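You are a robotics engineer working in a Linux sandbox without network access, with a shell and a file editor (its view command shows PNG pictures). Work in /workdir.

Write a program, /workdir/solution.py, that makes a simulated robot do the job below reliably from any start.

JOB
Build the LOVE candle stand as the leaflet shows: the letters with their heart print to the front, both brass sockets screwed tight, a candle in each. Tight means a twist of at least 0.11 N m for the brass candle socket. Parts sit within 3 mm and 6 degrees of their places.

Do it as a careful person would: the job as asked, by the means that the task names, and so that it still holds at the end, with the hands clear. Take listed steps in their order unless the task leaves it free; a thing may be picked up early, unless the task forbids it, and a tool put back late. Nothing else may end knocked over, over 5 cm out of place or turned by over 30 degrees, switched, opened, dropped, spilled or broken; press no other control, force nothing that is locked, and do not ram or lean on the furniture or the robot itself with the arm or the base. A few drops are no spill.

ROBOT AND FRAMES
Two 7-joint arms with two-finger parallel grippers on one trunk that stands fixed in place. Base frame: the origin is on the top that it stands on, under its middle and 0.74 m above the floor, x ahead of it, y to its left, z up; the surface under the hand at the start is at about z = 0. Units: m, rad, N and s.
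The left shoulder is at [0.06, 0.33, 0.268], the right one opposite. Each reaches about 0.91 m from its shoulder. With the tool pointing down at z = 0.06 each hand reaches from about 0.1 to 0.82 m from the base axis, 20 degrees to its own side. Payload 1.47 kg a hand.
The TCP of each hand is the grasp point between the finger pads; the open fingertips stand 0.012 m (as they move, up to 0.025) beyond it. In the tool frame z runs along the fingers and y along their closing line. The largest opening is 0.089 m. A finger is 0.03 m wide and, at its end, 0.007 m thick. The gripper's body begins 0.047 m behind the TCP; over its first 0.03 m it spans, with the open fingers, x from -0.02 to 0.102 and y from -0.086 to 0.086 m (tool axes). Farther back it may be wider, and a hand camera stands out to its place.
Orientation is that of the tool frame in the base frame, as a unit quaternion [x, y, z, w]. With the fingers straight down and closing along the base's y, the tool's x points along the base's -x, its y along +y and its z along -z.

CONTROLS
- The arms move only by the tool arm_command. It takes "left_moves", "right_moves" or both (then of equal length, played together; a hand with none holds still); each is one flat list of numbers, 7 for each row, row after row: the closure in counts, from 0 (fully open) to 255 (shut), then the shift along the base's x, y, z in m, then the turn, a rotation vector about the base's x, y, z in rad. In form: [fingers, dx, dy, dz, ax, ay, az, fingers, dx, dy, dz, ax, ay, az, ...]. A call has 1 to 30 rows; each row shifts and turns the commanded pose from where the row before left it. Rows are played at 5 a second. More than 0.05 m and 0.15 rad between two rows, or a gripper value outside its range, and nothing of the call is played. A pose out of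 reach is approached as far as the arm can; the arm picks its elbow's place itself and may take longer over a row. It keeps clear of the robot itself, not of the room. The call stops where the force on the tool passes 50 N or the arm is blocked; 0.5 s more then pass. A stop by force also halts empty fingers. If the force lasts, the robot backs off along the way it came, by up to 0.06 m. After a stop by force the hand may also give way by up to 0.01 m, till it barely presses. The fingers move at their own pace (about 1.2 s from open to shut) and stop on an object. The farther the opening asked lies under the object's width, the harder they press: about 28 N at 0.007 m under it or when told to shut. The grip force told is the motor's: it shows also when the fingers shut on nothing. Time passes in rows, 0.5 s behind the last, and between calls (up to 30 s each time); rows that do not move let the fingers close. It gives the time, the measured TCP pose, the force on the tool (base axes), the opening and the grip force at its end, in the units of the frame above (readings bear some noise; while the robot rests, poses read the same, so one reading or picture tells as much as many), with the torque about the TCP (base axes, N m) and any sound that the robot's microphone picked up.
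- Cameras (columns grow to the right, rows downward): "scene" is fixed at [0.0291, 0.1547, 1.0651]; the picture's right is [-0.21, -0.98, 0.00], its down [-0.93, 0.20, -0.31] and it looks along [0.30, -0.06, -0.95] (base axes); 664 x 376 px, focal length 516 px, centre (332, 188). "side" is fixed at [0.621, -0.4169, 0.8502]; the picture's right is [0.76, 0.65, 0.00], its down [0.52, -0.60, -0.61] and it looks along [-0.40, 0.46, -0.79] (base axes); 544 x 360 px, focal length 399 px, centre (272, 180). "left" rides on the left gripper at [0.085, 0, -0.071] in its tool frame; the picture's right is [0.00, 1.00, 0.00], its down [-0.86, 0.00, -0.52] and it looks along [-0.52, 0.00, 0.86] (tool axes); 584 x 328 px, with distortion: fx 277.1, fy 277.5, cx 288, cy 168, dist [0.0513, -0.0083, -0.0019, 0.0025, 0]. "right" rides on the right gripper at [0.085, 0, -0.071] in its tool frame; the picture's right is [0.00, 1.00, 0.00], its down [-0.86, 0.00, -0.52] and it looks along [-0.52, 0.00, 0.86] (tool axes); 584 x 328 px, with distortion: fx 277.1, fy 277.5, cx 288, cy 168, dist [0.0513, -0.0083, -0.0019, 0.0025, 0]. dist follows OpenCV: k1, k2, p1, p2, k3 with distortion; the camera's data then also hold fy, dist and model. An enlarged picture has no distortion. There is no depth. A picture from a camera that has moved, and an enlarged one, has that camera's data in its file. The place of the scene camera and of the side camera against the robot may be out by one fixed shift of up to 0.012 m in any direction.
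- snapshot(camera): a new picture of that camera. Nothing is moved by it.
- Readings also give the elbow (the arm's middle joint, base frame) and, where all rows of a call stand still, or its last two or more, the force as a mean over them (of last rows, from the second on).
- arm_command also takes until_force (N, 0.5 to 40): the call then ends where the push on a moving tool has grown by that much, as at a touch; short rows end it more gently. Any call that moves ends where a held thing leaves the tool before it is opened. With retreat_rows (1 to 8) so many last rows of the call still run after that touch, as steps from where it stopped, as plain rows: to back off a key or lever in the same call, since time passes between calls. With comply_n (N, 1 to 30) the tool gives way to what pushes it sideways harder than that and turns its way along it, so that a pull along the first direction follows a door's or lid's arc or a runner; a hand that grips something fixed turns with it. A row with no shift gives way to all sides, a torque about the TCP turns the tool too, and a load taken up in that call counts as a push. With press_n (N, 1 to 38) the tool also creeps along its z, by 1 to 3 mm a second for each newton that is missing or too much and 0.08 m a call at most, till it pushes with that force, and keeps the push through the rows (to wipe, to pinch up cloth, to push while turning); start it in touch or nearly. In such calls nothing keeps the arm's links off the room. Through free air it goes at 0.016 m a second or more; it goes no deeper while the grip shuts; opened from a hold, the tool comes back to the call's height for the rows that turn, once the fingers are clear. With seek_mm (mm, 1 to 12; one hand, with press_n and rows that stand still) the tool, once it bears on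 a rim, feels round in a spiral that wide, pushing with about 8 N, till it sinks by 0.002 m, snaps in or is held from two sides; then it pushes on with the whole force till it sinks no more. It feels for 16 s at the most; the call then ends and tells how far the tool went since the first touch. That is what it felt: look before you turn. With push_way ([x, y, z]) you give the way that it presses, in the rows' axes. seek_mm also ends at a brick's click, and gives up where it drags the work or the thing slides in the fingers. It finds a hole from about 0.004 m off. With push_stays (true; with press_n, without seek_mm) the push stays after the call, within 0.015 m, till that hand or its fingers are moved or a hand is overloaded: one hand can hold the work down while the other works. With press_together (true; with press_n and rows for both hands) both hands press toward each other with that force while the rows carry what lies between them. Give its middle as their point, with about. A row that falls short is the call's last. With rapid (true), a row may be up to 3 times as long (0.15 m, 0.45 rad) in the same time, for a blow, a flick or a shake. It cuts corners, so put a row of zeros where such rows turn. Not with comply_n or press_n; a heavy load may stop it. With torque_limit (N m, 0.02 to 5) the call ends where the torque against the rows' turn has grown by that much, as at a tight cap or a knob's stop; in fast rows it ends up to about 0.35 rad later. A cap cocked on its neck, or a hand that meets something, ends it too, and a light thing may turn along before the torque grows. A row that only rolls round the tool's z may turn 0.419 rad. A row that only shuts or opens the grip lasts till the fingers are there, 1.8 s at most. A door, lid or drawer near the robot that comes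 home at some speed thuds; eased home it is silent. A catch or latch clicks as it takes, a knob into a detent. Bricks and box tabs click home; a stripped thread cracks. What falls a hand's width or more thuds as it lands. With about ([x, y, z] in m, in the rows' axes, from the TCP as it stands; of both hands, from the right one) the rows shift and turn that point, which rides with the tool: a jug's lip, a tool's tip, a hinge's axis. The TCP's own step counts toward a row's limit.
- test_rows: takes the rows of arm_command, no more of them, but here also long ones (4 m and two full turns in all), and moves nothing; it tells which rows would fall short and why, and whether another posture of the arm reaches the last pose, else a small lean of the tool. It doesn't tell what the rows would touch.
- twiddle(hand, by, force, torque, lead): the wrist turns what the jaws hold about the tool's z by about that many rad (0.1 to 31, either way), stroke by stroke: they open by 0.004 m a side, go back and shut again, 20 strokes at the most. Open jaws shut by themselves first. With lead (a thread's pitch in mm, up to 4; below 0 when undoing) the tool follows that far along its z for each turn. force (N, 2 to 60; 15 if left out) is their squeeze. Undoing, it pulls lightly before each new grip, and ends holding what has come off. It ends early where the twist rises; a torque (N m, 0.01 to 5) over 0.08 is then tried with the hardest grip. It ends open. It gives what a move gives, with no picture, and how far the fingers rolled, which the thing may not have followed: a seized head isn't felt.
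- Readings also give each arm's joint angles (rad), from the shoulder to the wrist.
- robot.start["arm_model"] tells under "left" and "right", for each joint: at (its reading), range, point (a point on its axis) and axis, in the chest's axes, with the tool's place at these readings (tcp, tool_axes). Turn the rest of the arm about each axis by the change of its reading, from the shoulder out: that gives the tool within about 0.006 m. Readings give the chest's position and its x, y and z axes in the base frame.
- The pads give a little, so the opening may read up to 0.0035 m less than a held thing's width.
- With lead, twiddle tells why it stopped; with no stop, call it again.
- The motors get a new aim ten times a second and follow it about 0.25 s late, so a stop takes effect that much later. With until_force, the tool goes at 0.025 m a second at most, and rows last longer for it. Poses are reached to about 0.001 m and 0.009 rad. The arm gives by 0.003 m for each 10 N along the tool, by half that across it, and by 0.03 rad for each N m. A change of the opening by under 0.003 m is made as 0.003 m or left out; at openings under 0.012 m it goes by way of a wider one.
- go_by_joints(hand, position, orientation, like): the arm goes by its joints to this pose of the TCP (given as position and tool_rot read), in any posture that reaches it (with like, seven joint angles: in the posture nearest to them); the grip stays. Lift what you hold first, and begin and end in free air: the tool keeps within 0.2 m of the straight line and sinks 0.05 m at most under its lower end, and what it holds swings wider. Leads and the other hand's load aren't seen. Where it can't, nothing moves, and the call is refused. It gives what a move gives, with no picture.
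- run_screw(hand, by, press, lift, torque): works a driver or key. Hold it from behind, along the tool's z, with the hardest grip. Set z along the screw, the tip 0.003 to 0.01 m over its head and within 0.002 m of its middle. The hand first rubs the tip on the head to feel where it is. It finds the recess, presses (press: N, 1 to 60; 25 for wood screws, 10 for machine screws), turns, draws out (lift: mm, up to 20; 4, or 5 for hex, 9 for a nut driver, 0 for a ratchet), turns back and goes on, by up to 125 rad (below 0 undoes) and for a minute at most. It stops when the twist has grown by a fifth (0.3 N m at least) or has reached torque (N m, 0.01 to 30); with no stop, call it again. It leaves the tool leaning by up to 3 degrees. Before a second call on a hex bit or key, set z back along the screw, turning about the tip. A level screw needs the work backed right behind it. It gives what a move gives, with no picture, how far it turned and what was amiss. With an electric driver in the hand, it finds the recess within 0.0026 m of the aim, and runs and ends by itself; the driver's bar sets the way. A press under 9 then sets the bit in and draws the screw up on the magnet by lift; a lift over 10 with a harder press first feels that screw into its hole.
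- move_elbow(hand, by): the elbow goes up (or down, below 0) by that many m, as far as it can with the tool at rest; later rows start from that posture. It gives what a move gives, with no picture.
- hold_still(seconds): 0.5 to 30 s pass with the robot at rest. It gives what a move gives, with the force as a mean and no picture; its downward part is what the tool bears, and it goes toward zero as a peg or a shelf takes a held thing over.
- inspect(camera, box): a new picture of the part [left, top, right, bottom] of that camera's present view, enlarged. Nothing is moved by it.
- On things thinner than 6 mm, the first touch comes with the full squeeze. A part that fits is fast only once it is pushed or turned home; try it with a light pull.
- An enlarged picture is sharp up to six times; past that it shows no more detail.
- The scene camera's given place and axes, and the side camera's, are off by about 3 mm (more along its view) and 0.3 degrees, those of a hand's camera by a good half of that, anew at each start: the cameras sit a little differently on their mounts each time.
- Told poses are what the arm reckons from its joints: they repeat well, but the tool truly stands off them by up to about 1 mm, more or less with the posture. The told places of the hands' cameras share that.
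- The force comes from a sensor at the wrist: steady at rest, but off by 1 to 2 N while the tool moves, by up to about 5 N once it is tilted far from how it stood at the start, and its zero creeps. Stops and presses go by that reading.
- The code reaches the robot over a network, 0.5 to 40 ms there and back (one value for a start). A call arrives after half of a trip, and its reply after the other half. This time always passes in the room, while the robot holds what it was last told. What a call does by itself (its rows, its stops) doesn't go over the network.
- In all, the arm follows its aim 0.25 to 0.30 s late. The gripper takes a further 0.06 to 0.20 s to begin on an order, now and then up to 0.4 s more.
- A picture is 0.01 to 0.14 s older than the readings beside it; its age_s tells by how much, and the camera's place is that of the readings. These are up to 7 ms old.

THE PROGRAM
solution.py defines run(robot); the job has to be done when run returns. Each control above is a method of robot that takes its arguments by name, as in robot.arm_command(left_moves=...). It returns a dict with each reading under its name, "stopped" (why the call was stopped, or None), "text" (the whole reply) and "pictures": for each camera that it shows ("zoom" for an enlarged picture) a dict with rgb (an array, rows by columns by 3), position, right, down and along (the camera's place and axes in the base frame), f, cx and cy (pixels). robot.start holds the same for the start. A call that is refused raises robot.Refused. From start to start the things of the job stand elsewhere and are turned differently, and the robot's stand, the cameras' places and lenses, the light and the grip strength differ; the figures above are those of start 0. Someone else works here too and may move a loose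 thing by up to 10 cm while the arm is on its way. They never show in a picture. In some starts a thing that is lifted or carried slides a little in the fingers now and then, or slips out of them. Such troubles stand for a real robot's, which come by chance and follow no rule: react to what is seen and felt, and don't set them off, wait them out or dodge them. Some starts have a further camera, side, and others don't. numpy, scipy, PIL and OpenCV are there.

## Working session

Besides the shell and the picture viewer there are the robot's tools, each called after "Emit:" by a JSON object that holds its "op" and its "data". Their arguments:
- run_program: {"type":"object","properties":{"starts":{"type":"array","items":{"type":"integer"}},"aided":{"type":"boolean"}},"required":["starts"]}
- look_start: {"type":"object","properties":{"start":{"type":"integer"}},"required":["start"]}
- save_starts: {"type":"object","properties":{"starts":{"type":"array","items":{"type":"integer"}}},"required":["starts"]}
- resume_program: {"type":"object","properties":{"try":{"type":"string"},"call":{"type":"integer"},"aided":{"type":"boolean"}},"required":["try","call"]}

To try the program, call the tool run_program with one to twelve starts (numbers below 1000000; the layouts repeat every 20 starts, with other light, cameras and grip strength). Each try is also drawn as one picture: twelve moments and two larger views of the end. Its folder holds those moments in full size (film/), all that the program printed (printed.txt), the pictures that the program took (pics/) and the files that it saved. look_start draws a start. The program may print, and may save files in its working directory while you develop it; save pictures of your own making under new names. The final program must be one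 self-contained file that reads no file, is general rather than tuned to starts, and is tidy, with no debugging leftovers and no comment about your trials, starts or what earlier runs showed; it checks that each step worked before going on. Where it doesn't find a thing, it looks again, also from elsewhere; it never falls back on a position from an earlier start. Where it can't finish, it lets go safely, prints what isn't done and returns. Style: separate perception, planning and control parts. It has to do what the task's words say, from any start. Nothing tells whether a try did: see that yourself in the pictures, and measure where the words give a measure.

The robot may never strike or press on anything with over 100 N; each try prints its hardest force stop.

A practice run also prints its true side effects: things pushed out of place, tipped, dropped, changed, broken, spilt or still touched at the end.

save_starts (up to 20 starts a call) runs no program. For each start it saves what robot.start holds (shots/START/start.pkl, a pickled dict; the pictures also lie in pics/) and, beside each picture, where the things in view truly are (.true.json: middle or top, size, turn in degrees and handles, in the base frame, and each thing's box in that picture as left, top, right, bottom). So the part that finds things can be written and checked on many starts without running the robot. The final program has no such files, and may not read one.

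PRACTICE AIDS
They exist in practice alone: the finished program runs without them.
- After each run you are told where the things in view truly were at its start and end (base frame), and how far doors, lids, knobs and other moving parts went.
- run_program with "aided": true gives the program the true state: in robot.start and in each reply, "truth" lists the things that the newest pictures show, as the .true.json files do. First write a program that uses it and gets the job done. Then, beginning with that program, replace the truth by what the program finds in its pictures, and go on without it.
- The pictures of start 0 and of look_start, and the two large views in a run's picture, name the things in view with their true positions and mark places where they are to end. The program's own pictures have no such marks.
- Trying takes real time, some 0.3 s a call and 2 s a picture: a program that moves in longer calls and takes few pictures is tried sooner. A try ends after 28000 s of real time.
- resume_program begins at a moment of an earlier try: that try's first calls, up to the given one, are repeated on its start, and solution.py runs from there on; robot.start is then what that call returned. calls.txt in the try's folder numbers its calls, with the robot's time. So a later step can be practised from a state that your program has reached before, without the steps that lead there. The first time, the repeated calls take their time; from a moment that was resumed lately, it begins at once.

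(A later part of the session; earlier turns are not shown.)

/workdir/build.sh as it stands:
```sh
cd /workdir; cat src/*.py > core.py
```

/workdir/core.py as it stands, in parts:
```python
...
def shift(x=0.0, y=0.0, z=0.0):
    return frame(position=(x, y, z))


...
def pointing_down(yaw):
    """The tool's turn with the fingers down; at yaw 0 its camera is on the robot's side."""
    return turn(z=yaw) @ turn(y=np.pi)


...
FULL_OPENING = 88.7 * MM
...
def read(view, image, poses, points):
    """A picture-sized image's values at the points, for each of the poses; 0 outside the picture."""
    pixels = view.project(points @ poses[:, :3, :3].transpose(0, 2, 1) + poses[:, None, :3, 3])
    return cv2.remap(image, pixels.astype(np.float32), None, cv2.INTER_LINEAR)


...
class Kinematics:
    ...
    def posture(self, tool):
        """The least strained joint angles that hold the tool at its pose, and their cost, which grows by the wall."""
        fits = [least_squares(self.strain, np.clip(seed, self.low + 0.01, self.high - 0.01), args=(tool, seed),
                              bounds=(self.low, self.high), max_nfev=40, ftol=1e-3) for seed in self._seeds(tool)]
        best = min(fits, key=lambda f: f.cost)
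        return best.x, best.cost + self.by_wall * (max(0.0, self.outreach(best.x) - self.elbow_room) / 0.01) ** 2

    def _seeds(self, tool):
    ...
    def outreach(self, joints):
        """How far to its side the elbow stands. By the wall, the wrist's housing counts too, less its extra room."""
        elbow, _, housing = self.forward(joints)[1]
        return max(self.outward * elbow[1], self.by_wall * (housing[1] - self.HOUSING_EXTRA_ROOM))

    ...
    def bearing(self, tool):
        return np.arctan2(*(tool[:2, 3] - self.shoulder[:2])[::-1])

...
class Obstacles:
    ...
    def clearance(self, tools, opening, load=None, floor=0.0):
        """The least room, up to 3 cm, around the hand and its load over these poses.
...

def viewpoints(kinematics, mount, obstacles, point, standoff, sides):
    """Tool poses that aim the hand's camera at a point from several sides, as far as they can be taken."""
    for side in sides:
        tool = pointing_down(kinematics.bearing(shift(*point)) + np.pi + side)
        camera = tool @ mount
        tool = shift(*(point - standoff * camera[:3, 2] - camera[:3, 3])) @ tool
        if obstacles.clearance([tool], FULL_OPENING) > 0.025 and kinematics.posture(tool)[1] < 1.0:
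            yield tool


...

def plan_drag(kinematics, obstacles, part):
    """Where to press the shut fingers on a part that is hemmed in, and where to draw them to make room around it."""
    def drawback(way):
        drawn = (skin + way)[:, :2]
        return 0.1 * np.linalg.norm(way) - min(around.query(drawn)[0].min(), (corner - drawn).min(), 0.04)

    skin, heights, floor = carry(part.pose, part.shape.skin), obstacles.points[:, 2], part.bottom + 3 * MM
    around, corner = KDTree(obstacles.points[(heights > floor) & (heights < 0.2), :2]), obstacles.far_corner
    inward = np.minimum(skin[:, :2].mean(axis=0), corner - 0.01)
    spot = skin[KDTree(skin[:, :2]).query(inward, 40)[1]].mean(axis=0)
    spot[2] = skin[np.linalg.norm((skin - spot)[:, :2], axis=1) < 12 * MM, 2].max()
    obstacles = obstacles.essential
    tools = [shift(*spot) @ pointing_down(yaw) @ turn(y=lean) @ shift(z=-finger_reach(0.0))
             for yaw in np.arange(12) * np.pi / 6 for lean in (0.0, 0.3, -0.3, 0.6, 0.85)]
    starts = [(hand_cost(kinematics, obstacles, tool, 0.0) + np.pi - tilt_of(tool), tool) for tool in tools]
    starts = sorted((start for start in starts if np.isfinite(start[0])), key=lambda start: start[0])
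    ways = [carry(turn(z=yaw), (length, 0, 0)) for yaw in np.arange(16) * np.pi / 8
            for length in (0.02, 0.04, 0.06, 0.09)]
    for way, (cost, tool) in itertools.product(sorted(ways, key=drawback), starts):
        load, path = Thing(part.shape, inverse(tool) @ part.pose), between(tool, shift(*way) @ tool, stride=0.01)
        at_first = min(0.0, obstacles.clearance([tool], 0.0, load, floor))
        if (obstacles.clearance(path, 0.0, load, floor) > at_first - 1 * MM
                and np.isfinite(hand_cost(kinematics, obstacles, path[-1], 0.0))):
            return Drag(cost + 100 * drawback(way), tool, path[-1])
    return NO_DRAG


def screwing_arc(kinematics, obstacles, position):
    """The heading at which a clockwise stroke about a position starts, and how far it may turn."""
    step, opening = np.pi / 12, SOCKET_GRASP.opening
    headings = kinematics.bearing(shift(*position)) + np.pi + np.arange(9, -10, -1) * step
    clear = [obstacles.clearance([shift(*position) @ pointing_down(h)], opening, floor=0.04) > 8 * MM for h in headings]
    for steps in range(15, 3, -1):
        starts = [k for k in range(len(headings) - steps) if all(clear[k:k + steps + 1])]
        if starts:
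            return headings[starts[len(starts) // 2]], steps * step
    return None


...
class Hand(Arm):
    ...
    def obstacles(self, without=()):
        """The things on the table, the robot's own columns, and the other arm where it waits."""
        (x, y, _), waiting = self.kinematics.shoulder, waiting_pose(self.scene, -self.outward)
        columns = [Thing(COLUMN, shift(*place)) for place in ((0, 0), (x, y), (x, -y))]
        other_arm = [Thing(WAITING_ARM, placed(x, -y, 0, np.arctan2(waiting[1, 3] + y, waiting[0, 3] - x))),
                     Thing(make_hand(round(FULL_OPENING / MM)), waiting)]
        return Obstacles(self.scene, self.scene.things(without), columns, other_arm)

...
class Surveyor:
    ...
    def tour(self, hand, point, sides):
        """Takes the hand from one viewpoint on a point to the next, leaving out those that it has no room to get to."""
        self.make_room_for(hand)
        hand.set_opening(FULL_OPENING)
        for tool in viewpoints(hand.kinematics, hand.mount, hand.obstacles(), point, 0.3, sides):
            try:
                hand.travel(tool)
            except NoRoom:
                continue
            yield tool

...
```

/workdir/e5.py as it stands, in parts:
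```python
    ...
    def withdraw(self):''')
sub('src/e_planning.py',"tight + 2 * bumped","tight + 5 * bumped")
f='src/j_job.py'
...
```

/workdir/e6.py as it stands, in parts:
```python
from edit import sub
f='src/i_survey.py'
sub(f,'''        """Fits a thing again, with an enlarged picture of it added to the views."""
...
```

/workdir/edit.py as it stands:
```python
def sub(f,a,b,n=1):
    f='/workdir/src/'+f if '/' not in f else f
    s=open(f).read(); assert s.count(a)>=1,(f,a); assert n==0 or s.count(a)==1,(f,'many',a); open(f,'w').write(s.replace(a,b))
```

```bash
cd /workdir && cat src/a_geometry.py src/b_shapes.py
```

```text
"""Builds the LOVE candle stand: two brass sockets, four letters, two candles.

The file has five parts: geometry (frames and the parts' shapes), perception,
planning, control, and the job that ties them together. Poses are 4 x 4
matrices in the robot's base frame; units are m, rad and N.
"""
import collections
import dataclasses
import functools
import itertools

import cv2
import numpy as np
from scipy.optimize import least_squares
from scipy.spatial import ConvexHull, KDTree
from scipy.spatial.transform import Rotation

# =============================================================================
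# Geometry: frames
# =============================================================================

MM = 0.001
UP = np.array([0.0, 0.0, 1.0])


def frame(rotation=np.eye(3), position=(0, 0, 0)):
    pose = np.eye(4)
    pose[:3, :3], pose[:3, 3] = rotation, position
    return pose


def shift(x=0.0, y=0.0, z=0.0):
    return frame(position=(x, y, z))


def turn(x=0.0, y=0.0, z=0.0):
    return frame(Rotation.from_rotvec([x, y, z]).as_matrix())


def nudge(step):
    """The pose made of a shift (first three numbers) and a rotation vector; also for rows of such steps."""
    step = np.asarray(step, float)
    pose = np.zeros(step.shape[:-1] + (4, 4))
    pose[..., :3, :3] = Rotation.from_rotvec(step[..., 3:]).as_matrix()
    pose[..., :3, 3], pose[..., 3, 3] = step[..., :3], 1
    return pose


def placed(x, y, z, yaw=0.0):
    return shift(x, y, z) @ turn(z=yaw)


def inverse(pose):
    return frame(pose[:3, :3].T, -pose[:3, :3].T @ pose[:3, 3])


def carry(pose, points):
    return np.asarray(points) @ pose[:3, :3].T + pose[:3, 3]


def rotvec(pose):
    return Rotation.from_matrix(pose[:3, :3]).as_rotvec()


def step_of(pose):
    """The six numbers of which nudge makes this pose."""
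    return np.r_[pose[:3, 3], rotvec(pose)]


def yaw_of(pose):
    return np.arctan2(pose[1, 0], pose[0, 0])


def tilt_of(pose):
    return np.arccos(np.clip(pose[2, 2], -1, 1))


def wrap(angle):
    return (angle + np.pi) % (2 * np.pi) - np.pi


def unit(vectors):
    return vectors / (np.linalg.norm(vectors, axis=-1, keepdims=True) + 1e-12)


def raised(pose, height):
    return shift(z=height) @ pose


def at_height(pose, height):
    return raised(pose, height - pose[2, 3])


def midway(a, b, share):
    """The pose at that share of the way from a to b."""
    return a @ nudge(share * step_of(inverse(a) @ b))


def gap(a, b):
    """The level distance between two poses."""
    return np.linalg.norm(a[:2, 3] - b[:2, 3])


def distance(a, b):
    return np.linalg.norm(a[:3, 3] - b[:3, 3])


def angle_between(a, b):
    return np.linalg.norm(rotvec(inverse(a) @ b))


def pointing_down(yaw):
    """The tool's turn with the fingers down; at yaw 0 its camera is on the robot's side."""
    return turn(z=yaw) @ turn(y=np.pi)


def heading_of(tool):
    """The yaw of a tool, also of a leaning one, as pointing_down takes it."""
    x, y, z, w = Rotation.from_matrix((tool @ turn(y=np.pi))[:3, :3]).as_quat()
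    return wrap(2 * np.arctan2(z, w))


# =============================================================================
# Geometry: the shapes of the parts
# =============================================================================

STAND_TOP, BOARD_TOP = 27 * MM, 15 * MM
STUD_X, STUD_HEIGHT, THREAD_LENGTH, THREAD_PITCH = 150 * MM, 7 * MM, 4.2 * MM, 1 * MM
SLOT_X, SLOT_Y = {"L": -87 * MM, "O": -29 * MM, "V": 29 * MM, "E": 87 * MM}, 8 * MM
LETTER_HEIGHT, LETTER_THICKNESS, TENON = 72 * MM, 12 * MM, 11 * MM
SOCKET_HEIGHT, SOCKET_RADIUS, SOCKET_FLOOR = 34 * MM, 14.9 * MM, 12 * MM
CANDLE_BODY, CANDLE_HEIGHT, CANDLE_RADIUS = 98.2 * MM, 119 * MM, 10.5 * MM
CANDLE_HOLE_FLOOR = 3 * MM
FULL_OPENING = 88.7 * MM
UPRIGHT_SECTIONS = [turn(x=np.pi / 2), turn(y=np.pi / 2)]


class Solid:
    """A convex piece of a shape."""

    def __init__(self, corners):
        self.corners = np.asarray(corners, float)
        self.hull = ConvexHull(self.corners)
        self.planes = np.unique(self.hull.equations.round(6), axis=0)

    def hides(self, eye, points, margin):
        """Which of the points' lines of sight cross the piece, grown by the margin."""
        at_eye = self.planes[:, :3] @ eye + self.planes[:, 3] - margin
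        rate = (points - eye) @ self.planes[:, :3].T
        crossing = -at_eye / np.where(np.abs(rate) < 1e-12, 1e-12, rate)
        enters = np.where(rate < 0, crossing, 0.0).max(axis=1)
        leaves = np.where(rate > 0, crossing, 1.0).min(axis=1)
        return enters < np.minimum(leaves, 1.0)

    def distance(self, points):
        return (points @ self.planes[:, :3].T + self.planes[:, 3]).max(axis=1)

    def skin(self, spacing):
        """Points spread over its surface."""
        points = []
        for a, b, c in self.corners[self.hull.simplices]:
            n = int(max(np.linalg.norm(b - a), np.linalg.norm(c - a), np.linalg.norm(c - b)) / spacing) + 1
            i, j = np.triu_indices(n + 1)
            points.append(a + np.outer(i, b - a) / n + np.outer(n - j, c - a) / n)
        points = np.vstack(points)
        return points[np.unique(np.round(points / spacing * 1.5), axis=0, return_index=True)[1]]


class Shape:
    """A thing as the cameras see it.

    edges: sharp edges, as (points, tangents). walls: round walls about z, as (r0, z0, r1, z1).
    bends: faint edges, which show only in outline, as (points, tangents, normal, normal).
    sections: frames whose xy planes cut the shape where its colour is best read.
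    """

    def __init__(self, name, colour, solids, edges=(), walls=(), bends=(), sections=(), grain=7 * MM):
        self.name, self.colour, self.sections, self.grain = name, colour, sections, grain
        self.edges, self.walls, self.bends = list(edges), walls, bends
        self.solids = [Solid(s) for s in solids]
        self.corners = np.vstack([s.corners for s in self.solids])
        self.middle = (self.corners.min(axis=0) + self.corners.max(axis=0)) / 2
        self.radius = np.linalg.norm(self.corners - self.middle, axis=1).max()

    def skin(self):
        return np.vstack([s.skin(self.grain) for s in self.solids])

    def fine_skin(self):
        return np.vstack([self.corners] + [s.skin(2 * MM) for s in self.solids])

    def probes(self):
        """Points of its sections at which its colour should show, and points around at which it should not."""
        flat = np.random.default_rng(0).uniform(-2, 2, (9000, 3)) * (self.radius, self.radius, 0)
        points = np.stack([carry(section, flat) for section in self.sections], axis=1).reshape(-1, 3)
        outside = np.min([s.distance(points) for s in self.solids], axis=0) / self.radius
        return points[outside < 0][:48], points[(outside > 0.05) & (outside < 0.15)][:48]

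    def hides(self, eye, points, margin):
        return np.any([s.hides(eye, points, margin) for s in self.solids], axis=0)

    def contour(self, eye):
        """Points and tangents of the edges that show from eye, all in the shape's own frame."""
        pieces = self.edges + [(p, t) for p, t, m, n in self.bends if (m @ (eye - p[0])) * (n @ (eye - p[0])) < 0]
        bearing, reach = np.arctan2(eye[1], eye[0]), np.hypot(eye[0], eye[1])
        for r0, z0, r1, z1 in self.walls:
            radius_at_eye = r0 + (r1 - r0) * (eye[2] - z0) / (z1 - z0)
            if abs(radius_at_eye) < 0.95 * reach:
                for a in bearing + np.array([-1, 1]) * np.arccos(radius_at_eye / reach):
                    c, s = np.cos(a), np.sin(a)
                    pieces.append(line((r0 * c, r0 * s, z0), (r1 * c, r1 * s, z1)))
        points, tangents = (np.vstack(p) for p in zip(*pieces))
        shown = ~self.hides(eye, points, -0.1 * MM)
        return points[shown], tangents[shown]


def line(a, b, spacing=1.5 * MM):
    a, b = np.asarray(a, float), np.asarray(b, float)
    count = max(1, int(np.linalg.norm(b - a) / spacing))
    steps = (np.arange(count) + 1) / (count + 1)
    return a + steps[:, None] * (b - a), np.tile(unit(b - a), (count, 1))


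def loop(corners, spacing=1.5 * MM):
    return [line(a, b, spacing) for a, b in zip(corners, np.roll(corners, -1, axis=0))]


def circle(radius, z, count=48):
    a = np.arange(count) * 2 * np.pi / count
    return np.c_[radius * np.cos(a), radius * np.sin(a), np.full(count, z)], np.c_[-np.sin(a), np.cos(a), 0 * a]


def rectangle(x, y, length, width):
    return np.array([(x + i * length / 2, y + j * width / 2, 0) for i, j in ((-1, -1), (1, -1), (1, 1), (-1, 1))])


def block(xs, ys, zs):
    return np.array(list(itertools.product(xs, ys, zs)))


def drum(*rings):
    return np.vstack([circle(radius, z, 24)[0] for radius, z in rings])


def make_stand():
    """Origin: the middle of its top. x runs the way the word reads; the slots lie toward the back, +y."""
    a, b, c, d = rectangle(0, 0, 0.34, 0.08)
    edges = [line(a, b, 5 * MM), line(b, c), line(c, d, 5 * MM), line(d, a)]
    for x in SLOT_X.values():
        edges += loop(rectangle(x, SLOT_Y, 20.55 * MM, 12.55 * MM))
    return Shape("stand", "white", [block((-0.17, 0.17), (-0.04, 0.04), (-STAND_TOP, 0))], edges,
                 sections=[shift(z=-1 * MM)])


def make_board(name, side):
    """Origin: the middle of its top."""
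    half = (-side / 2, side / 2)
    return Shape(name, "wood", [block(half, half, (-BOARD_TOP, 0))], loop(rectangle(0, 0, side, side), 6 * MM),
                 sections=[shift(z=-1 * MM)])


def make_leaflet():
    """Origin: the middle of the sheet's lower edge. It leans back toward +y."""
    sheet = np.array([(-0.21, 0, 0), (0.21, 0, 0), (0.21, 0.155, 0.265), (-0.21, 0.155, 0.265)])
    prop = [(-0.21, 0.193, 0), (0.21, 0.193, 0)]
    return Shape("leaflet", "paper", [np.vstack([sheet, prop])], loop(sheet, 10 * MM),
                 sections=[shift(y=1 * MM) @ turn(x=np.arctan2(0.265, 0.155))], grain=15 * MM)


def make_letter(name, outline, pieces, hole=()):
    """Origin: the middle of the tenon's root. x runs as read, the print faces -y. Sizes in mm."""
    def face(corners, side):
        return np.array([(x * MM, side * LETTER_THICKNESS / 2, z * MM) for x, z in corners])

    tenon = [(-10, 0), (-10, -TENON / MM), (10, -TENON / MM), (10, 0)]
    outline = list(outline) + tenon
    edges = [e for side in (-1, 1) for ring in (outline, hole) if len(ring) for e in loop(face(ring, side))]
    front, back, bends = face(outline, -1), face(outline, 1), []
    normals = unit(np.cross((0, 1, 0), np.roll(front, -1, axis=0) - front))
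    for a, b, m, n in zip(front, back, normals, np.roll(normals, 1, axis=0)):
        if m @ n < 0.7:
            edges.append(line(a, b))
        else:
            bends.append((*line(a, b), m, n))
    solids = [np.vstack([face(p, -1), face(p, 1)]) for p in list(pieces) + [tenon]]
    return Shape(name, "red", solids, edges, bends=bends, sections=UPRIGHT_SECTIONS[:1])


def make_letters():
    """Each outline runs from the tenon's right round to its left."""
    def bar(x0, x1, z0, z1):
        return [(x0, z0), (x1, z0), (x1, z1), (x0, z1)]

    ring = [(x + 16 * np.cos(a), z + 16 * np.sin(a))
            for k, (x, z) in enumerate([(10, 16), (10, 56), (-10, 56), (-10, 16)])
            for a in (k - 1 + np.linspace(0, 1, 7)) * np.pi / 2]
    half_heart = [(7, 30), (13, 36.5), (15.8, 42), (15.8, 47), (13, 51), (8, 52.5), (3, 51)]
    heart = [(0, 22.5)] + half_heart + [(0, 47)] + [(-x, z) for x, z in half_heart[::-1]]
    return {
        "L": make_letter("L", [(24, 0), (24, 18), (-5, 18), (-5, 72), (-24, 72), (-24, 0)],
                         [bar(-24, 24, 0, 18), bar(-24, -5, 0, 72)]),
        "O": make_letter("O", ring[1:-1], [ring], heart),
        "V": make_letter("V", [(12, 0), (26, 72), (8, 72), (0, 23), (-8, 72), (-26, 72), (-12, 0)],
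                         [[(s * 12, 0), (s * 26, 72), (s * 8, 72), (-s * 3.75, 0)] for s in (-1, 1)]),
        "E": make_letter("E", [(24, 0), (24, 16), (-6, 16), (-6, 28), (16, 28), (16, 44), (-6, 44), (-6, 56),
                               (24, 56), (24, 72), (-24, 72), (-24, 0)],
                         [bar(-24, -6, 0, 72), bar(-24, 24, 0, 16), bar(-24, 16, 28, 44), bar(-24, 24, 56, 72)]),
    }


def make_socket():
    """Origin: the middle of its foot."""
    solids = [drum((SOCKET_RADIUS, 14 * MM), (SOCKET_RADIUS, 33 * MM), (14.5 * MM, SOCKET_HEIGHT)),
              drum((12.8 * MM, 0), (11 * MM, 14 * MM))]
    edges = [circle(14.5 * MM, SOCKET_HEIGHT), circle(11.8 * MM, SOCKET_HEIGHT), circle(12.8 * MM, 0)]
    walls = [(SOCKET_RADIUS, 15 * MM, SOCKET_RADIUS, 33 * MM)]
    return Shape("socket", "brass", solids, edges, walls, sections=UPRIGHT_SECTIONS)


def make_candle():
    """Origin: the middle of its foot."""
    flame = [(2 * MM, CANDLE_BODY), (4 * MM, 106.5 * MM), (0.6 * MM, CANDLE_HEIGHT)]
    solids = [drum((CANDLE_RADIUS, 0), (CANDLE_RADIUS, CANDLE_BODY)), drum(*flame)]
    edges = [circle(CANDLE_RADIUS, CANDLE_BODY), circle(CANDLE_RADIUS, 0)]
    walls = [(CANDLE_RADIUS, 0, CANDLE_RADIUS, CANDLE_BODY), flame[0] + flame[1], flame[1] + flame[2]]
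    return Shape("candle", "ivory", solids, edges, walls, sections=UPRIGHT_SECTIONS)


def finger_reach(opening):
    """How far the fingertips stand beyond the TCP; they swing forward as they close."""
    return np.sqrt(0.055 ** 2 - (opening / 2 - 0.0089) ** 2) - 0.030


@functools.lru_cache(maxsize=None)
def make_hand(opening_mm, with_body=True):
    """The fingers with their links, and the gripper's body, wrist and camera, in the tool frame."""
    half, tip = opening_mm * MM / 2, finger_reach(opening_mm * MM)

    def finger(side, *sections):
        return np.vstack([block((-x, x), (side * half, side * (half + y)), (tip - z,)) for x, y, z in sections])

    solids = [finger(s, (0.015, 0.008, 0), (0.015, 0.014, 0.010), (0.016, 0.016, 0.040)) for s in (-1, 1)]
    solids += [finger(s, (0.016, 0.016, 0.036), (0.018, 0.028, 0.046), (0.02, 0.044, 0.085)) for s in (-1, 1)]
    if with_body:
        solids += [block((-0.02, 0.02), (-half - 0.042, half + 0.042), (-0.077, -0.047)),
                   block((0.0, 0.044), (-0.05, 0.05), (-0.08, -0.063)),
                   block((-0.04, 0.044), (-0.065, 0.065), (-0.18, -0.077)),
                   block((0.06, 0.125), (-0.025, 0.025), (-0.14, -0.062)),
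                   drum((0.06, -0.18), (0.06, -0.30))]
    return Shape("hand", "black", solids)


COLUMN = Shape("column", "grey", [drum((0.055, 0), (0.055, 0.32))], grain=15 * MM)
WAITING_ARM = Shape("arm", "grey", [drum((0.11, 0.2), (0.11, 0.6)), block((0, 0.42), (-0.07, 0.07), (0.48, 0.62))],
                    grain=20 * MM)
STAND, LEAFLET, SOCKET, CANDLE, LETTERS = make_stand(), make_leaflet(), make_socket(), make_candle(), make_letters()
LETTER_BOARD, CANDLE_BOARD = make_board("letter board", 0.20), make_board("candle board", 0.18)
BOARDS = (LETTER_BOARD, CANDLE_BOARD)


def grounded(shape, attitude):
    """The pose of a shape in this attitude, with its lowest point at height 0."""
    return raised(attitude, -carry(attitude, shape.corners)[:, 2].min())


def spread_over(shape, rest, places):
    """The resting pose with the shape's middle moved to each place, given as (x, y, ground, yaw)."""
    return nudge(np.c_[places[:, :3], np.outer(places[:, 3], UP)]) @ shift(*-carry(rest, shape.middle)[:2]) @ rest


def end_for_end(shape, pose):
    """The pose of a round part with its body in the same place, but pointing the other way."""
    return pose @ shift(z=CANDLE_BODY if shape is CANDLE else SOCKET_HEIGHT) @ turn(x=np.pi)


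def upright_rests(shape):
    """How a part stands upright: in its hole in a board, or on top of the ground."""
    sunk = shift(z=CANDLE_HOLE_FLOOR - BOARD_TOP if shape is CANDLE else 0.0)
    return [sunk] + [grounded(shape, np.eye(4))] * (shape is not SOCKET)


def fallen_rests(shape):
    """The other ways in which a part can come to rest: on any broad face of its hull."""
    if shape.walls:
        return [grounded(shape, turn(x=angle)) for angle in (np.pi / 2, np.pi)[:1 + (shape is SOCKET)]]
    hull, areas = ConvexHull(shape.corners), collections.Counter()
    for plane, (a, b, c) in zip(hull.equations, shape.corners[hull.simplices]):
        areas[tuple(plane[:3].round(3) + 0.0)] += np.linalg.norm(np.cross(b - a, c - a)) / 2
    downs = [normal for normal, area in areas.items() if area > 200 * MM ** 2 and normal[2] > -0.5]
    return [grounded(shape, frame(Rotation.align_vectors([-UP], [down])[0].as_matrix())) for down in downs]


@dataclasses.dataclass(eq=False)
class Seat:
    """Where a part goes, in the stand's frame.

    Entry is the height over that pose at which it starts to go in. Under the height of its play it counts as in:
    for a socket that is on its thread.
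    """

    name: str
    shape: Shape
    pose: np.ndarray
    entry: float
    play: float = 2.5 * MM


SEATS = (
    [Seat(f"socket by the {end}", SOCKET, shift(x), STUD_HEIGHT, THREAD_LENGTH + 1.5 * MM)
     for end, x in (("L", -STUD_X), ("E", STUD_X))]
    + [Seat(f"letter {name}", LETTERS[name], shift(SLOT_X[name], SLOT_Y), TENON) for name in "LOVE"]
    + [Seat(f"candle by the {end}", CANDLE, shift(x, 0, SOCKET_FLOOR), SOCKET_HEIGHT - SOCKET_FLOOR)
       for end, x in (("L", -STUD_X), ("E", STUD_X))]
)
"""The seats in the leaflet's order."""
```

```bash
cd /workdir && cp -r src src_w10pre && python - <<'EOF'
from edit import sub
import re
old=open('src_w9b/e_planning.py').read(); new=open('src/e_planning.py').read()
a=old[old.index('def plan_drag'):old.index('def screwing_arc')]
b=new[new.index('def plan_drag'):new.index('def screwing_arc')]
sub('src/e_planning.py',b,a)
sub('src/e_planning.py','''        return best.x, best.cost + self.by_wall * (max(0.0, self.outreach(best.x) - self.elbow_room) / 0.01) ** 2
''','''        too_far = max(0.0, self.outreach(best.x) - self.elbow_room - 0.015)
        return best.x, best.cost + self.by_wall * (too_far / 0.01) ** 2
''')
sub('src/e_planning.py','''def viewpoints(kinematics, mount, obstacles, point, standoff, sides):
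    """Tool poses that aim the hand's camera at a point from several sides, as far as they can be taken."""
    for side in sides:
        tool = pointing_down(kinematics.bearing(shift(*point)) + np.pi + side)
        camera = tool @ mount
        tool = shift(*(point - standoff * camera[:3, 2] - camera[:3, 3])) @ tool
        if obstacles.clearance([tool], FULL_OPENING) > 0.025 and kinematics.posture(tool)[1] < 1.0:
            yield tool
''','''def viewpoints(kinematics, mount, obstacles, point, sides):
    """Tool poses that aim the hand's camera at a point from these sides, as far as they can be taken.

    A side that has no room close by is tried again at the end, from farther off.
    """
    untaken = list(sides)
    for standoff in (0.3, 0.38):
        for side in list(untaken):
            tool = pointing_down(kinematics.bearing(shift(*point)) + np.pi + side)
            camera = tool @ mount
            tool = shift(*(point - standoff * camera[:3, 2] - camera[:3, 3])) @ tool
            if obstacles.clearance([tool], FULL_OPENING) > 0.025 and kinematics.posture(tool)[1] < 1.0:
                untaken.remove(side)
                yield tool
''')
sub('src/i_survey.py','hand.obstacles(), point, 0.3, sides)','hand.obstacles(), point, sides)')
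EOF
sh build.sh; awk 'length>120' core.py; timeout 570 python t_wall2.py 0 24
```

```text
0 lay13 E [0.28 0.48 0.01] take beyond wall: elbow -63 housing -24 hand -54 sweep0 sweep2 after3 27s
1 lay9 V [0.23 0.56 0.01] !!! take: the left hand did not get there: out of reach beyond wall: elbow -185 housing -87 hand -45 sweep1 sweep3 noswing:l:take 11s
2 lay16 O [0.48 0.61 0.01] !!! plan: the O is out of reach beyond wall: elbow -203 housing -60 hand -86 sweep3 2s
3 lay16 L [0.48 0.6  0.01] !!! plan: the L is out of reach beyond wall: elbow -203 housing -60 hand -86 sweep3 2s
4 lay14 candle [0.37 0.47 0.01] !!! take: the left arm would come too near the wall beyond wall: elbow -85 housing -44 hand -63 sweep2 sweep3 noswingL:l:take 27s
5 lay13 E [0.37 0.49 0.01] !!! plan: the E is out of reach beyond wall: elbow -85 housing -38 hand -87 sweep2 sweep3 2s
6 lay8 V [0.32 0.64 0.01] !!! plan: the V is out of reach beyond wall: elbow -241 housing -82 hand -109 sweep3 2s
7 lay18 V [0.47 0.57 0.01] !!! plan: the V is out of reach beyond wall: elbow -184 housing -67 hand -103 sweep2 sweep3 2s
8 lay14 socket [0.55 0.51 0.01] !!! plan: the socket is out of reach beyond wall: elbow -84 housing -32 hand -78 sweep3 3s
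9 lay8 E [0.4  0.59 0.01] !!! plan: the E is out of reach beyond wall: elbow -241 housing -82 hand -109 sweep3 2s
10 lay15 E [0.49 0.57 0.01] !!! plan: the E is out of reach beyond wall: elbow -164 housing -66 hand -106 sweep3 2s
11 lay2 L [0.4  0.53 0.01] take beyond wall: elbow -137 housing -59 hand -59 sweep2 sweep3 after3 15s
12 lay12 socket [0.53 0.65 0.01] !!! plan: the socket is out of reach beyond wall: elbow -221 housing -61 hand -83 sweep3 3s
13 lay17 E [0.48 0.54 0.01] !!! plan: the E is out of reach beyond wall: elbow -131 housing -61 hand -111 sweep2 sweep3 2s
14 lay3 E [0.44 0.64 0.01] !!! plan: the E is out of reach beyond wall: elbow -229 housing -58 hand -77 sweep2 sweep3 2s
15 lay18 V [0.31 0.54 0.01] take beyond wall: elbow -181 housing -56 hand -81 sweep3 after3 21s
16 lay10 candle [0.34 0.62 0.01] take beyond wall: elbow -230 housing -65 hand -34 sweep3 noswing:l:take after3 16s
17 lay14 E [0.39 0.47 0.01] !!! plan: the E is out of reach beyond wall: elbow -85 housing -44 hand -86 sweep2 sweep3 2s
18 lay17 O [0.28 0.53 0.01] !!! plan: the O is out of reach beyond wall: elbow -131 housing -83 hand -119 sweep1 sweep2 2s
19 lay11 O [0.28 0.49 0.01] !!! plan: the O is out of reach beyond wall: elbow -116 housing -84 hand -130 sweep0 sweep2 6s
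20 lay17 socket [0.35 0.55 0.01] !!! plan: the socket is out of reach beyond wall: elbow -131 housing -61 hand -111 sweep3 sweep2 3s
21 lay6 E [0.44 0.49 0.01] !!! take: the left arm would come too near the wall beyond wall: elbow -135 housing -66 hand -116 sweep2 sweep3 noswing:l:take 27s
22 lay15 O [0.21 0.57 0.01] !!! plan: the O is out of reach beyond wall: elbow -165 housing -65 hand -100 sweep3 sweep1 2s
23 lay0 V [0.23 0.68 0.01] take beyond wall: elbow -343 housing -115 hand -52 noswing:l:sweep sweep3 noswing:l:take after3 34s
```

```bash
cd /workdir && timeout 575 python t_fake.py 0 20
```

```text
0 rrllllrr elbow0 housing-98  34s
1 rrlrllrr elbow0 housing-74 noswing:r:socketL noswing:r:V noswing:r:V+look noswing:r:candleL noswingL:r:candleL 53s
2 rrlrlrrr elbow11 housing-27 noswing:r:candleL 40s
3 rrllllrr elbow0 housing-93 noswing:r:socketE 54s
4 rrlrllrr elbow0 housing-72  46s
5 rrllllrr elbow0 housing-89  27s
6 rrllllrr elbow0 housing-18  30s
7 rrllllrr elbow0 housing-118  27s
8 rrlrllrr elbow0 housing-57  44s
9 rrlllrrr elbow0 housing-22  45s
10 rrllllrr elbow0 housing-84  40s
11 rrllllrr elbow0 housing-22  34s
12 rrllllrr elbow0 housing-70  33s
13 rrlllrrr elbow0 housing-38  44s
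14 rrlllrrr elbow8 housing-43  36s
15 rrllllrr elbow0 housing-64  31s
16 rrllllrr elbow0 housing-80  33s
17 rrllllrr elbow0 housing-54  35s
18 rrllllrr elbow0 housing-24 noswing:r:socketE 44s
19 rrllllrr elbow0 housing-57  32s
```

```bash
cd /workdir && sh build.sh && cp core.py solution.py && cp -r src src_w10a && python -m pyflakes solution.py 2>&1 | head; awk 'length>120' solution.py | wc -l; grep -n "open(\|pickle\|truth\|#" solution.py | grep -v "# ===\|^[0-9]*:# [A-Z]" | head; wc -l solution.py
```

```text
python3.13: No module named pyflakes
0
2121 solution.py
```

Emit:
{"op": "run_program", "data": {"starts": [1074,1075,1076,1078,1079,1073]}}

```text
start 1074: the program ran to its end; ended at 702 s after 516 calls; force stops 0; side effects: none; picture: runs/057_start1074/film.png
truly, at the start (base frame, m): letter stand middle [0.305, -0.109, 0.017], turned -85.0 degrees; block letter l middle [0.349, 0.148, 0.045], turned -88.0 degrees; block letter o middle [0.239, 0.144, 0.045], turned -88.0 degrees; block letter v middle [0.346, 0.247, 0.045], turned -88.0 degrees; block letter e middle [0.236, 0.244, 0.045], turned -88.0 degrees; battery taper candle middle [0.395, -0.365, 0.063], turned -92.0 degrees; battery taper candle middle [0.391, -0.455, 0.063], turned -92.0 degrees; brass candle socket middle [0.3, -0.362, 0.032], turned -92.0 degrees; brass candle socket middle [0.296, -0.452, 0.032], turned -92.0 degrees; leaflet middle [0.576, -0.138, 0.133], turned -89.0 degrees; letter board middle [0.292, 0.196, 0.008], turned -88.0 degrees; candle board middle [0.343, -0.408, 0.008], turned -92.0 degrees
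truly, at the end (base frame, m): letter stand middle [0.305, -0.106, 0.017], turned -85.0 degrees; block letter l middle [0.305, -0.019, 0.057], turned -84.0 degrees; block letter o middle [0.311, -0.077, 0.057], turned -84.0 degrees; block letter v middle [0.316, -0.135, 0.057], turned -85.0 degrees; block letter e middle [0.322, -0.192, 0.057], turned -84.0 degrees; battery taper candle middle [0.291, 0.043, 0.099], turned -3.0 degrees; battery taper candle middle [0.32, -0.255, 0.099], turned 1.0 degrees; brass candle socket middle [0.32, -0.256, 0.044], turned -123.0 degrees; brass candle socket middle [0.291, 0.043, 0.044], turned 114.0 degrees; candle board middle [0.343, -0.408, 0.008], turned -92.0 degrees; letter board middle [0.292, 0.196, 0.008], turned -88.0 degrees; leaflet middle [0.576, -0.138, 0.133], turned -89.0 degrees
Done.

start 1075: the program ran to its end; ended at 724 s after 546 calls; force stops 0; side effects: none; picture: runs/057_start1075/film.png
truly, at the start (base frame, m): letter stand middle [0.335, -0.05, 0.017], turned -95.0 degrees; block letter l middle [0.4, 0.236, 0.045], turned -95.0 degrees; block letter o middle [0.291, 0.244, 0.045], turned -95.0 degrees; block letter v middle [0.408, 0.335, 0.045], turned -95.0 degrees; block letter e middle [0.298, 0.344, 0.045], turned -95.0 degrees; battery taper candle middle [0.418, -0.367, 0.063], turned -112.0 degrees; battery taper candle middle [0.385, -0.451, 0.063], turned -112.0 degrees; brass candle socket middle [0.33, -0.332, 0.032], turned -112.0 degrees; brass candle socket middle [0.297, -0.416, 0.032], turned -112.0 degrees; leaflet middle [0.589, -0.085, 0.133], turned -90.0 degrees; candle board middle [0.355, -0.39, 0.008], turned -112.0 degrees; letter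 board middle [0.349, 0.29, 0.008], turned -95.0 degrees
truly, at the end (base frame, m): letter stand middle [0.333, -0.054, 0.017], turned -96.0 degrees; block letter l middle [0.35, 0.032, 0.057], turned -96.0 degrees; block letter o middle [0.344, -0.026, 0.057], turned -95.0 degrees; block letter v middle [0.339, -0.083, 0.057], turned -95.0 degrees; block letter e middle [0.333, -0.142, 0.057], turned -96.0 degrees; battery taper candle middle [0.319, -0.203, 0.099], turned -55.0 degrees; battery taper candle middle [0.348, 0.095, 0.099], turned -1.0 degrees; brass candle socket middle [0.348, 0.095, 0.044], turned 34.0 degrees; brass candle socket middle [0.319, -0.203, 0.044], turned -134.0 degrees; letter board middle [0.349, 0.29, 0.008], turned -95.0 degrees; candle board middle [0.355, -0.391, 0.008], turned -112.0 degrees
Done.

start 1076: the program ran to its end; ended at 730 s after 525 calls; force stops 0; side effects: none; picture: runs/057_start1076/film.png
truly, at the start (base frame, m): letter stand middle [0.377, -0.018, 0.017], turned 84.0 degrees; block letter l middle [0.396, 0.274, 0.045], turned -98.0 degrees; block letter o middle [0.287, 0.289, 0.045], turned -98.0 degrees; block letter v middle [0.41, 0.373, 0.045], turned -98.0 degrees; block letter e middle [0.301, 0.389, 0.045], turned -98.0 degrees; battery taper candle middle [0.402, -0.256, 0.063], turned -91.0 degrees; battery taper candle middle [0.401, -0.346, 0.063], turned -91.0 degrees; brass candle socket middle [0.307, -0.255, 0.032], turned -91.0 degrees; brass candle socket middle [0.322, -0.332, 0.032], turned -29.0 degrees; leaflet middle [0.602, 0.044, 0.133], turned -94.0 degrees; candle board middle [0.351, -0.301, 0.008], turned -91.0 degrees; letter board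 middle [0.349, 0.332, 0.008], turned -98.0 degrees
truly, at the end (base frame, m): letter stand middle [0.378, -0.021, 0.017], turned 84.0 degrees; block letter l middle [0.36, -0.106, 0.057], turned 84.0 degrees; block letter o middle [0.367, -0.048, 0.057], turned 84.0 degrees; block letter v middle [0.373, 0.008, 0.057], turned 84.0 degrees; block letter e middle [0.38, 0.066, 0.057], turned 84.0 degrees; battery taper candle middle [0.361, -0.17, 0.099], turned -27.0 degrees; battery taper candle middle [0.395, 0.128, 0.099], turned -14.0 degrees; brass candle socket middle [0.395, 0.128, 0.044], turned 38.0 degrees; brass candle socket middle [0.361, -0.17, 0.044], turned -28.0 degrees; letter board middle [0.349, 0.332, 0.008], turned -98.0 degrees; candle board middle [0.351, -0.301, 0.008], turned -91.0 degrees; leaflet middle [0.602, 0.044, 0.133], turned -94.0 degrees
Done.

start 1078: the program ran to its end; ended at 707 s after 481 calls; force stops 0; side effects: none; picture: runs/057_start1078/film.png
truly, at the start (base frame, m): letter stand middle [0.284, 0.014, 0.017], turned -95.0 degrees; block letter l middle [0.35, 0.26, 0.045], turned -90.0 degrees; block letter o middle [0.24, 0.26, 0.045], turned -90.0 degrees; block letter v middle [0.35, 0.36, 0.045], turned -90.0 degrees; block letter e middle [0.24, 0.36, 0.045], turned -90.0 degrees; battery taper candle middle [0.379, -0.293, 0.063], turned -119.0 degrees; battery taper candle middle [0.335, -0.372, 0.063], turned -119.0 degrees; brass candle socket middle [0.285, -0.261, 0.032], turned -22.0 degrees; brass candle socket middle [0.264, -0.336, 0.032], turned 30.0 degrees; leaflet middle [0.56, 0.016, 0.133], turned -92.0 degrees; candle board middle [0.314, -0.308, 0.008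], turned -119.0 degrees; letter board middle [0.295, 0.31, 0.008], turned -90.0 degrees
truly, at the end (base frame, m): letter stand middle [0.284, 0.014, 0.017], turned -95.0 degrees; block letter l middle [0.3, 0.1, 0.057], turned -96.0 degrees; block letter o middle [0.295, 0.042, 0.057], turned -96.0 degrees; block letter v middle [0.29, -0.015, 0.057], turned -95.0 degrees; block letter e middle [0.284, -0.073, 0.057], turned -95.0 degrees; battery taper candle middle [0.298, 0.164, 0.099], turned -31.0 degrees; battery taper candle middle [0.271, -0.135, 0.099], turned -48.0 degrees; brass candle socket middle [0.298, 0.164, 0.044], turned 87.0 degrees; brass candle socket middle [0.27, -0.135, 0.044], turned 8.0 degrees; candle board middle [0.314, -0.308, 0.008], turned -119.0 degrees; letter board middle [0.294, 0.31, 0.008], turned -90.0 degrees
Done.

start 1079: the program ran to its end; ended at 625 s after 435 calls; force stops 0; side effects: none; picture: runs/057_start1079/film.png
truly, at the start (base frame, m): letter stand middle [0.364, -0.047, 0.017], turned -111.0 degrees; block letter l middle [0.405, 0.243, 0.045], turned -89.0 degrees; block letter o middle [0.295, 0.241, 0.045], turned -89.0 degrees; block letter v middle [0.403, 0.343, 0.045], turned -89.0 degrees; block letter e middle [0.293, 0.341, 0.045], turned -89.0 degrees; battery taper candle middle [0.433, -0.319, 0.063], turned -92.0 degrees; battery taper candle middle [0.429, -0.409, 0.063], turned -92.0 degrees; brass candle socket middle [0.338, -0.315, 0.032], turned -92.0 degrees; brass candle socket middle [0.334, -0.405, 0.032], turned -92.0 degrees; leaflet middle [0.619, -0.098, 0.133], turned -92.0 degrees; candle board middle [0.381, -0.362, 0.008], turned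 -92.0 degrees; letter board middle [0.349, 0.292, 0.008], turned -89.0 degrees
truly, at the end (base frame, m): letter stand middle [0.365, -0.041, 0.017], turned -112.0 degrees; block letter l middle [0.405, 0.037, 0.057], turned -112.0 degrees; block letter o middle [0.384, -0.017, 0.057], turned -112.0 degrees; block letter v middle [0.362, -0.07, 0.057], turned -111.0 degrees; block letter e middle [0.341, -0.124, 0.057], turned -111.0 degrees; battery taper candle middle [0.31, -0.18, 0.099], turned -38.0 degrees; battery taper candle middle [0.42, 0.099, 0.099], turned -11.0 degrees; brass candle socket middle [0.31, -0.18, 0.044], turned -92.0 degrees; brass candle socket middle [0.421, 0.099, 0.044], turned 106.0 degrees; candle board middle [0.381, -0.362, 0.008], turned -92.0 degrees; letter board middle [0.348, 0.292, 0.008], turned -89.0 degrees; leaflet middle [0.619, -0.098, 0.133], turned -92.0 degrees
Done.

start 1073: the program ran to its end; ended at 665 s after 454 calls; force stops 0; side effects: none; picture: runs/057_start1073/film.png
truly, at the start (base frame, m): letter stand middle [0.332, -0.088, 0.017], turned -76.0 degrees; block letter l middle [0.35, 0.16, 0.045], turned -90.0 degrees; block letter o middle [0.24, 0.16, 0.045], turned -90.0 degrees; block letter v middle [0.35, 0.26, 0.045], turned -90.0 degrees; block letter e middle [0.24, 0.26, 0.045], turned -90.0 degrees; battery taper candle middle [0.345, -0.365, 0.063], turned -90.0 degrees; battery taper candle middle [0.345, -0.455, 0.063], turned -90.0 degrees; brass candle socket middle [0.253, -0.351, 0.032], turned 82.0 degrees; brass candle socket middle [0.269, -0.47, 0.032], turned 149.0 degrees; leaflet middle [0.558, -0.072, 0.133], turned -90.0 degrees;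 candle board middle [0.295, -0.41, 0.008], turned -90.0 degrees; letter board middle [0.295, 0.21, 0.008], turned -90.0 degrees
truly, at the end (base frame, m): letter stand middle [0.332, -0.093, 0.017], turned -77.0 degrees; block letter l middle [0.32, -0.006, 0.057], turned -77.0 degrees; block letter o middle [0.333, -0.063, 0.057], turned -77.0 degrees; block letter v middle [0.346, -0.119, 0.057], turned -77.0 degrees; block letter e middle [0.359, -0.176, 0.057], turned -77.0 degrees; battery taper candle middle [0.366, -0.238, 0.099], turned -21.0 degrees; battery taper candle middle [0.298, 0.054, 0.099], turned 54.0 degrees; brass candle socket middle [0.366, -0.239, 0.044], turned -20.0 degrees; brass candle socket middle [0.298, 0.053, 0.044], turned 96.0 degrees; candle board middle [0.295, -0.41, 0.008], turned -90.0 degrees; letter board middle [0.295, 0.21, 0.008], turned -90.0 degrees
Done.
```

View /workdir/runs/057_start1076/film.png

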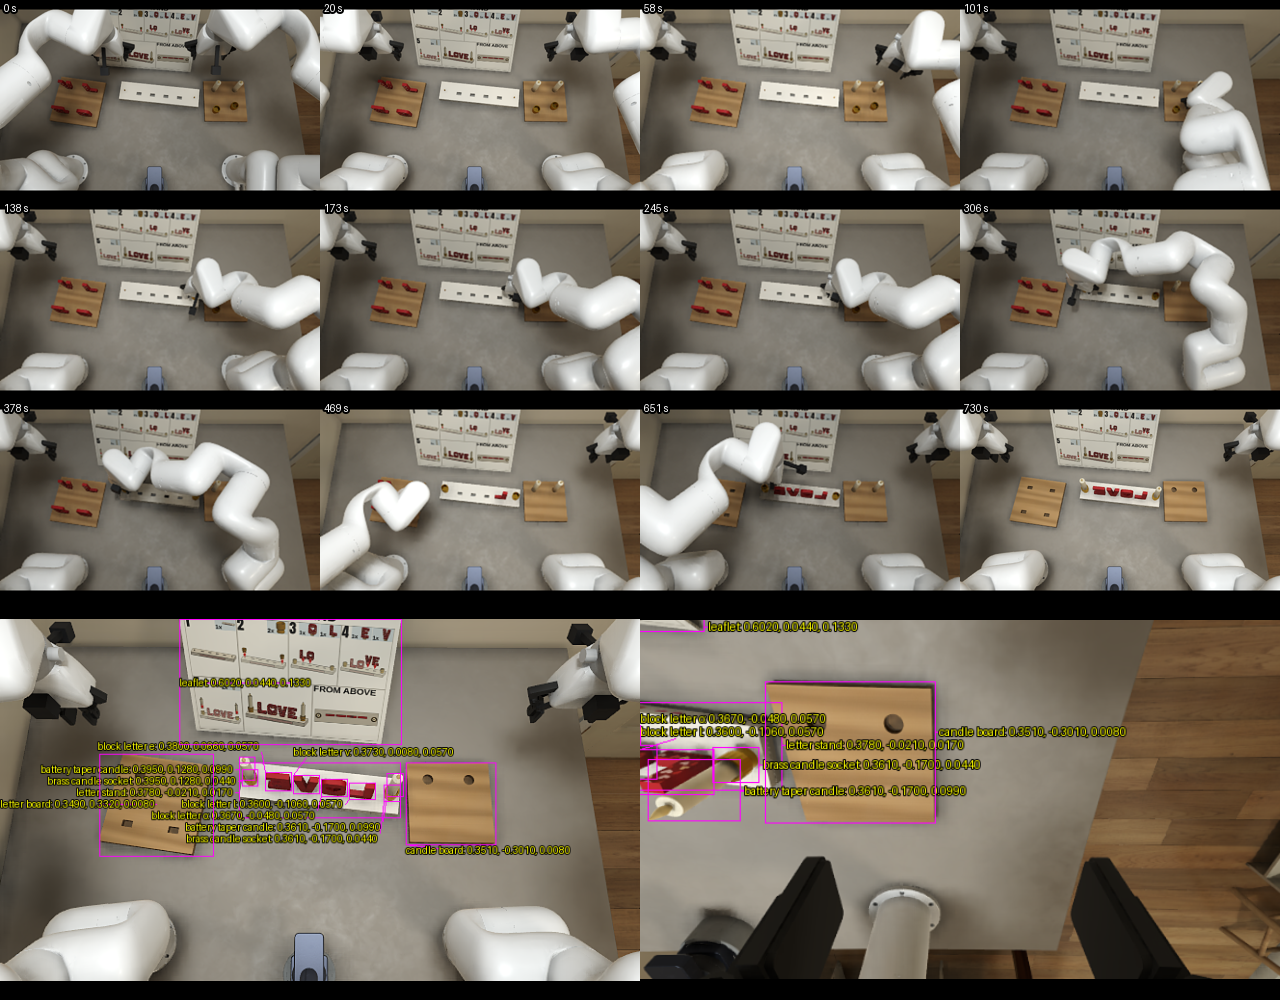

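View /workdir/runs/057_start1073/film.png

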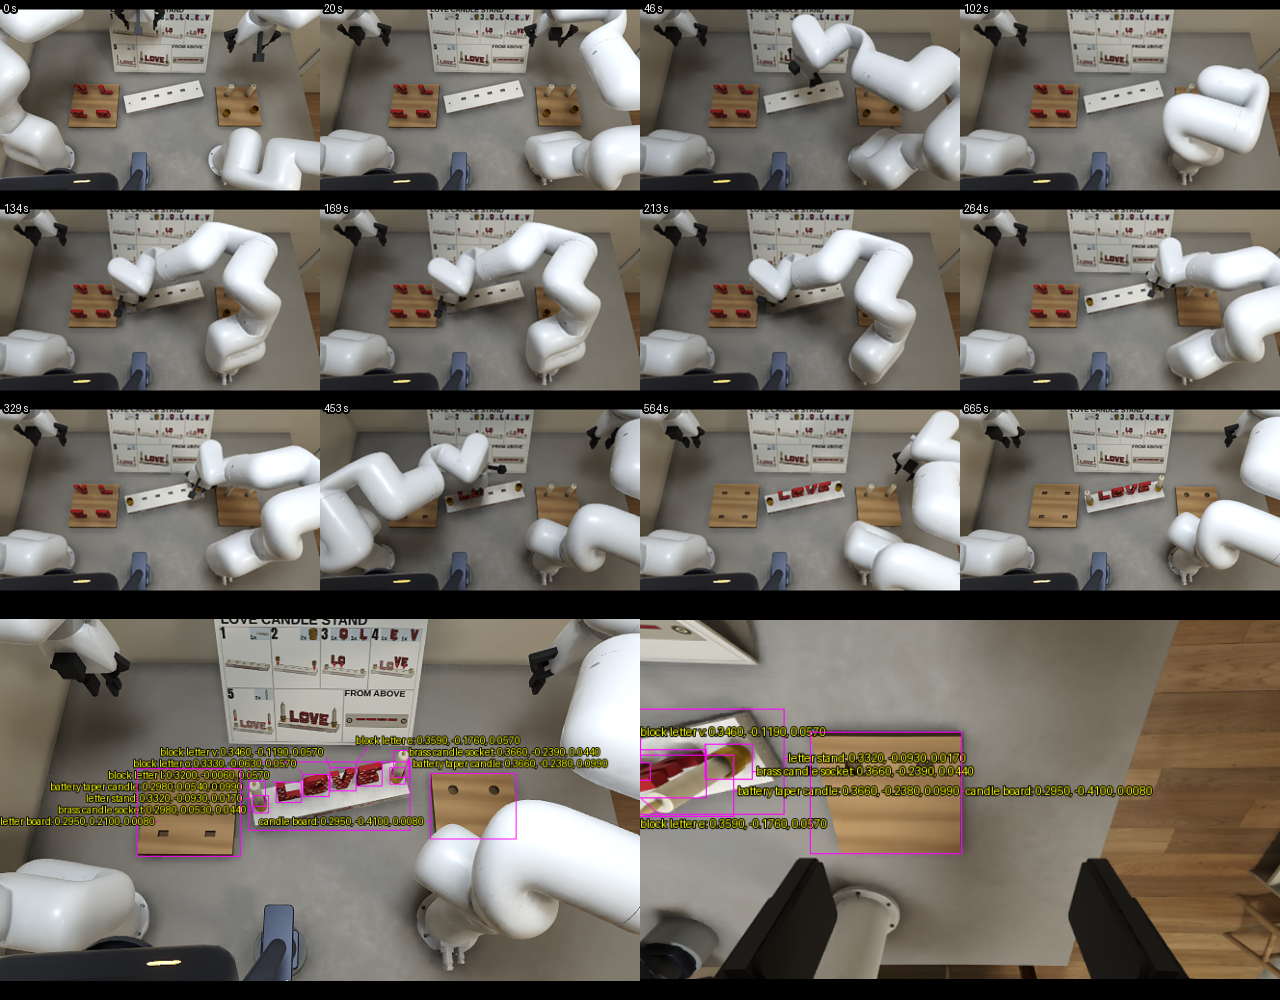

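Emit:
{"op": "look_start", "data": {"start": 16}}

```text
time_s: 0.0
left_position: [0.3586, 0.1559, 0.3305]
left_tool_rot: [0.0, 1.0, 0.001, -0.001]
left_ft_force: [0.0, 0.0, 0.0]
left_torque: [0.0, 0.0, 0.0]
left_width: 0.0887
left_gripper_force: 0.1
left_joint angles: [1.075, -0.503, -0.419, 2.173, -0.201, 1.44, -2.412]
left_elbow: [0.031, 0.428, 0.5481]
right_position: [0.4167, -0.2017, 0.3073]
right_tool_rot: [0.0, 1.0, -0.001, 0.0]
right_ft_force: [0.0, 0.0, 0.0]
right_torque: [0.0, 0.0, 0.0]
right_width: 0.0887
right_gripper_force: 0.1
right_joint angles: [1.408, -0.562, -0.831, 2.135, -0.41, 1.421, -2.416]
right_elbow: [0.078, -0.4611, 0.5351]
chest position: [0.0001, 0.0001, 0.2679]
chest axes: [[1.0, 0.0004, 0.0], [-0.0004, 1.0, 0.0], [0.0, 0.0, 1.0]]
pictures: runs/058_start16/pics/000_scene.png, runs/058_start16/pics/000_right.png, runs/058_start16/pics/000_left.png, runs/058_start16/pics/000_side.png
```

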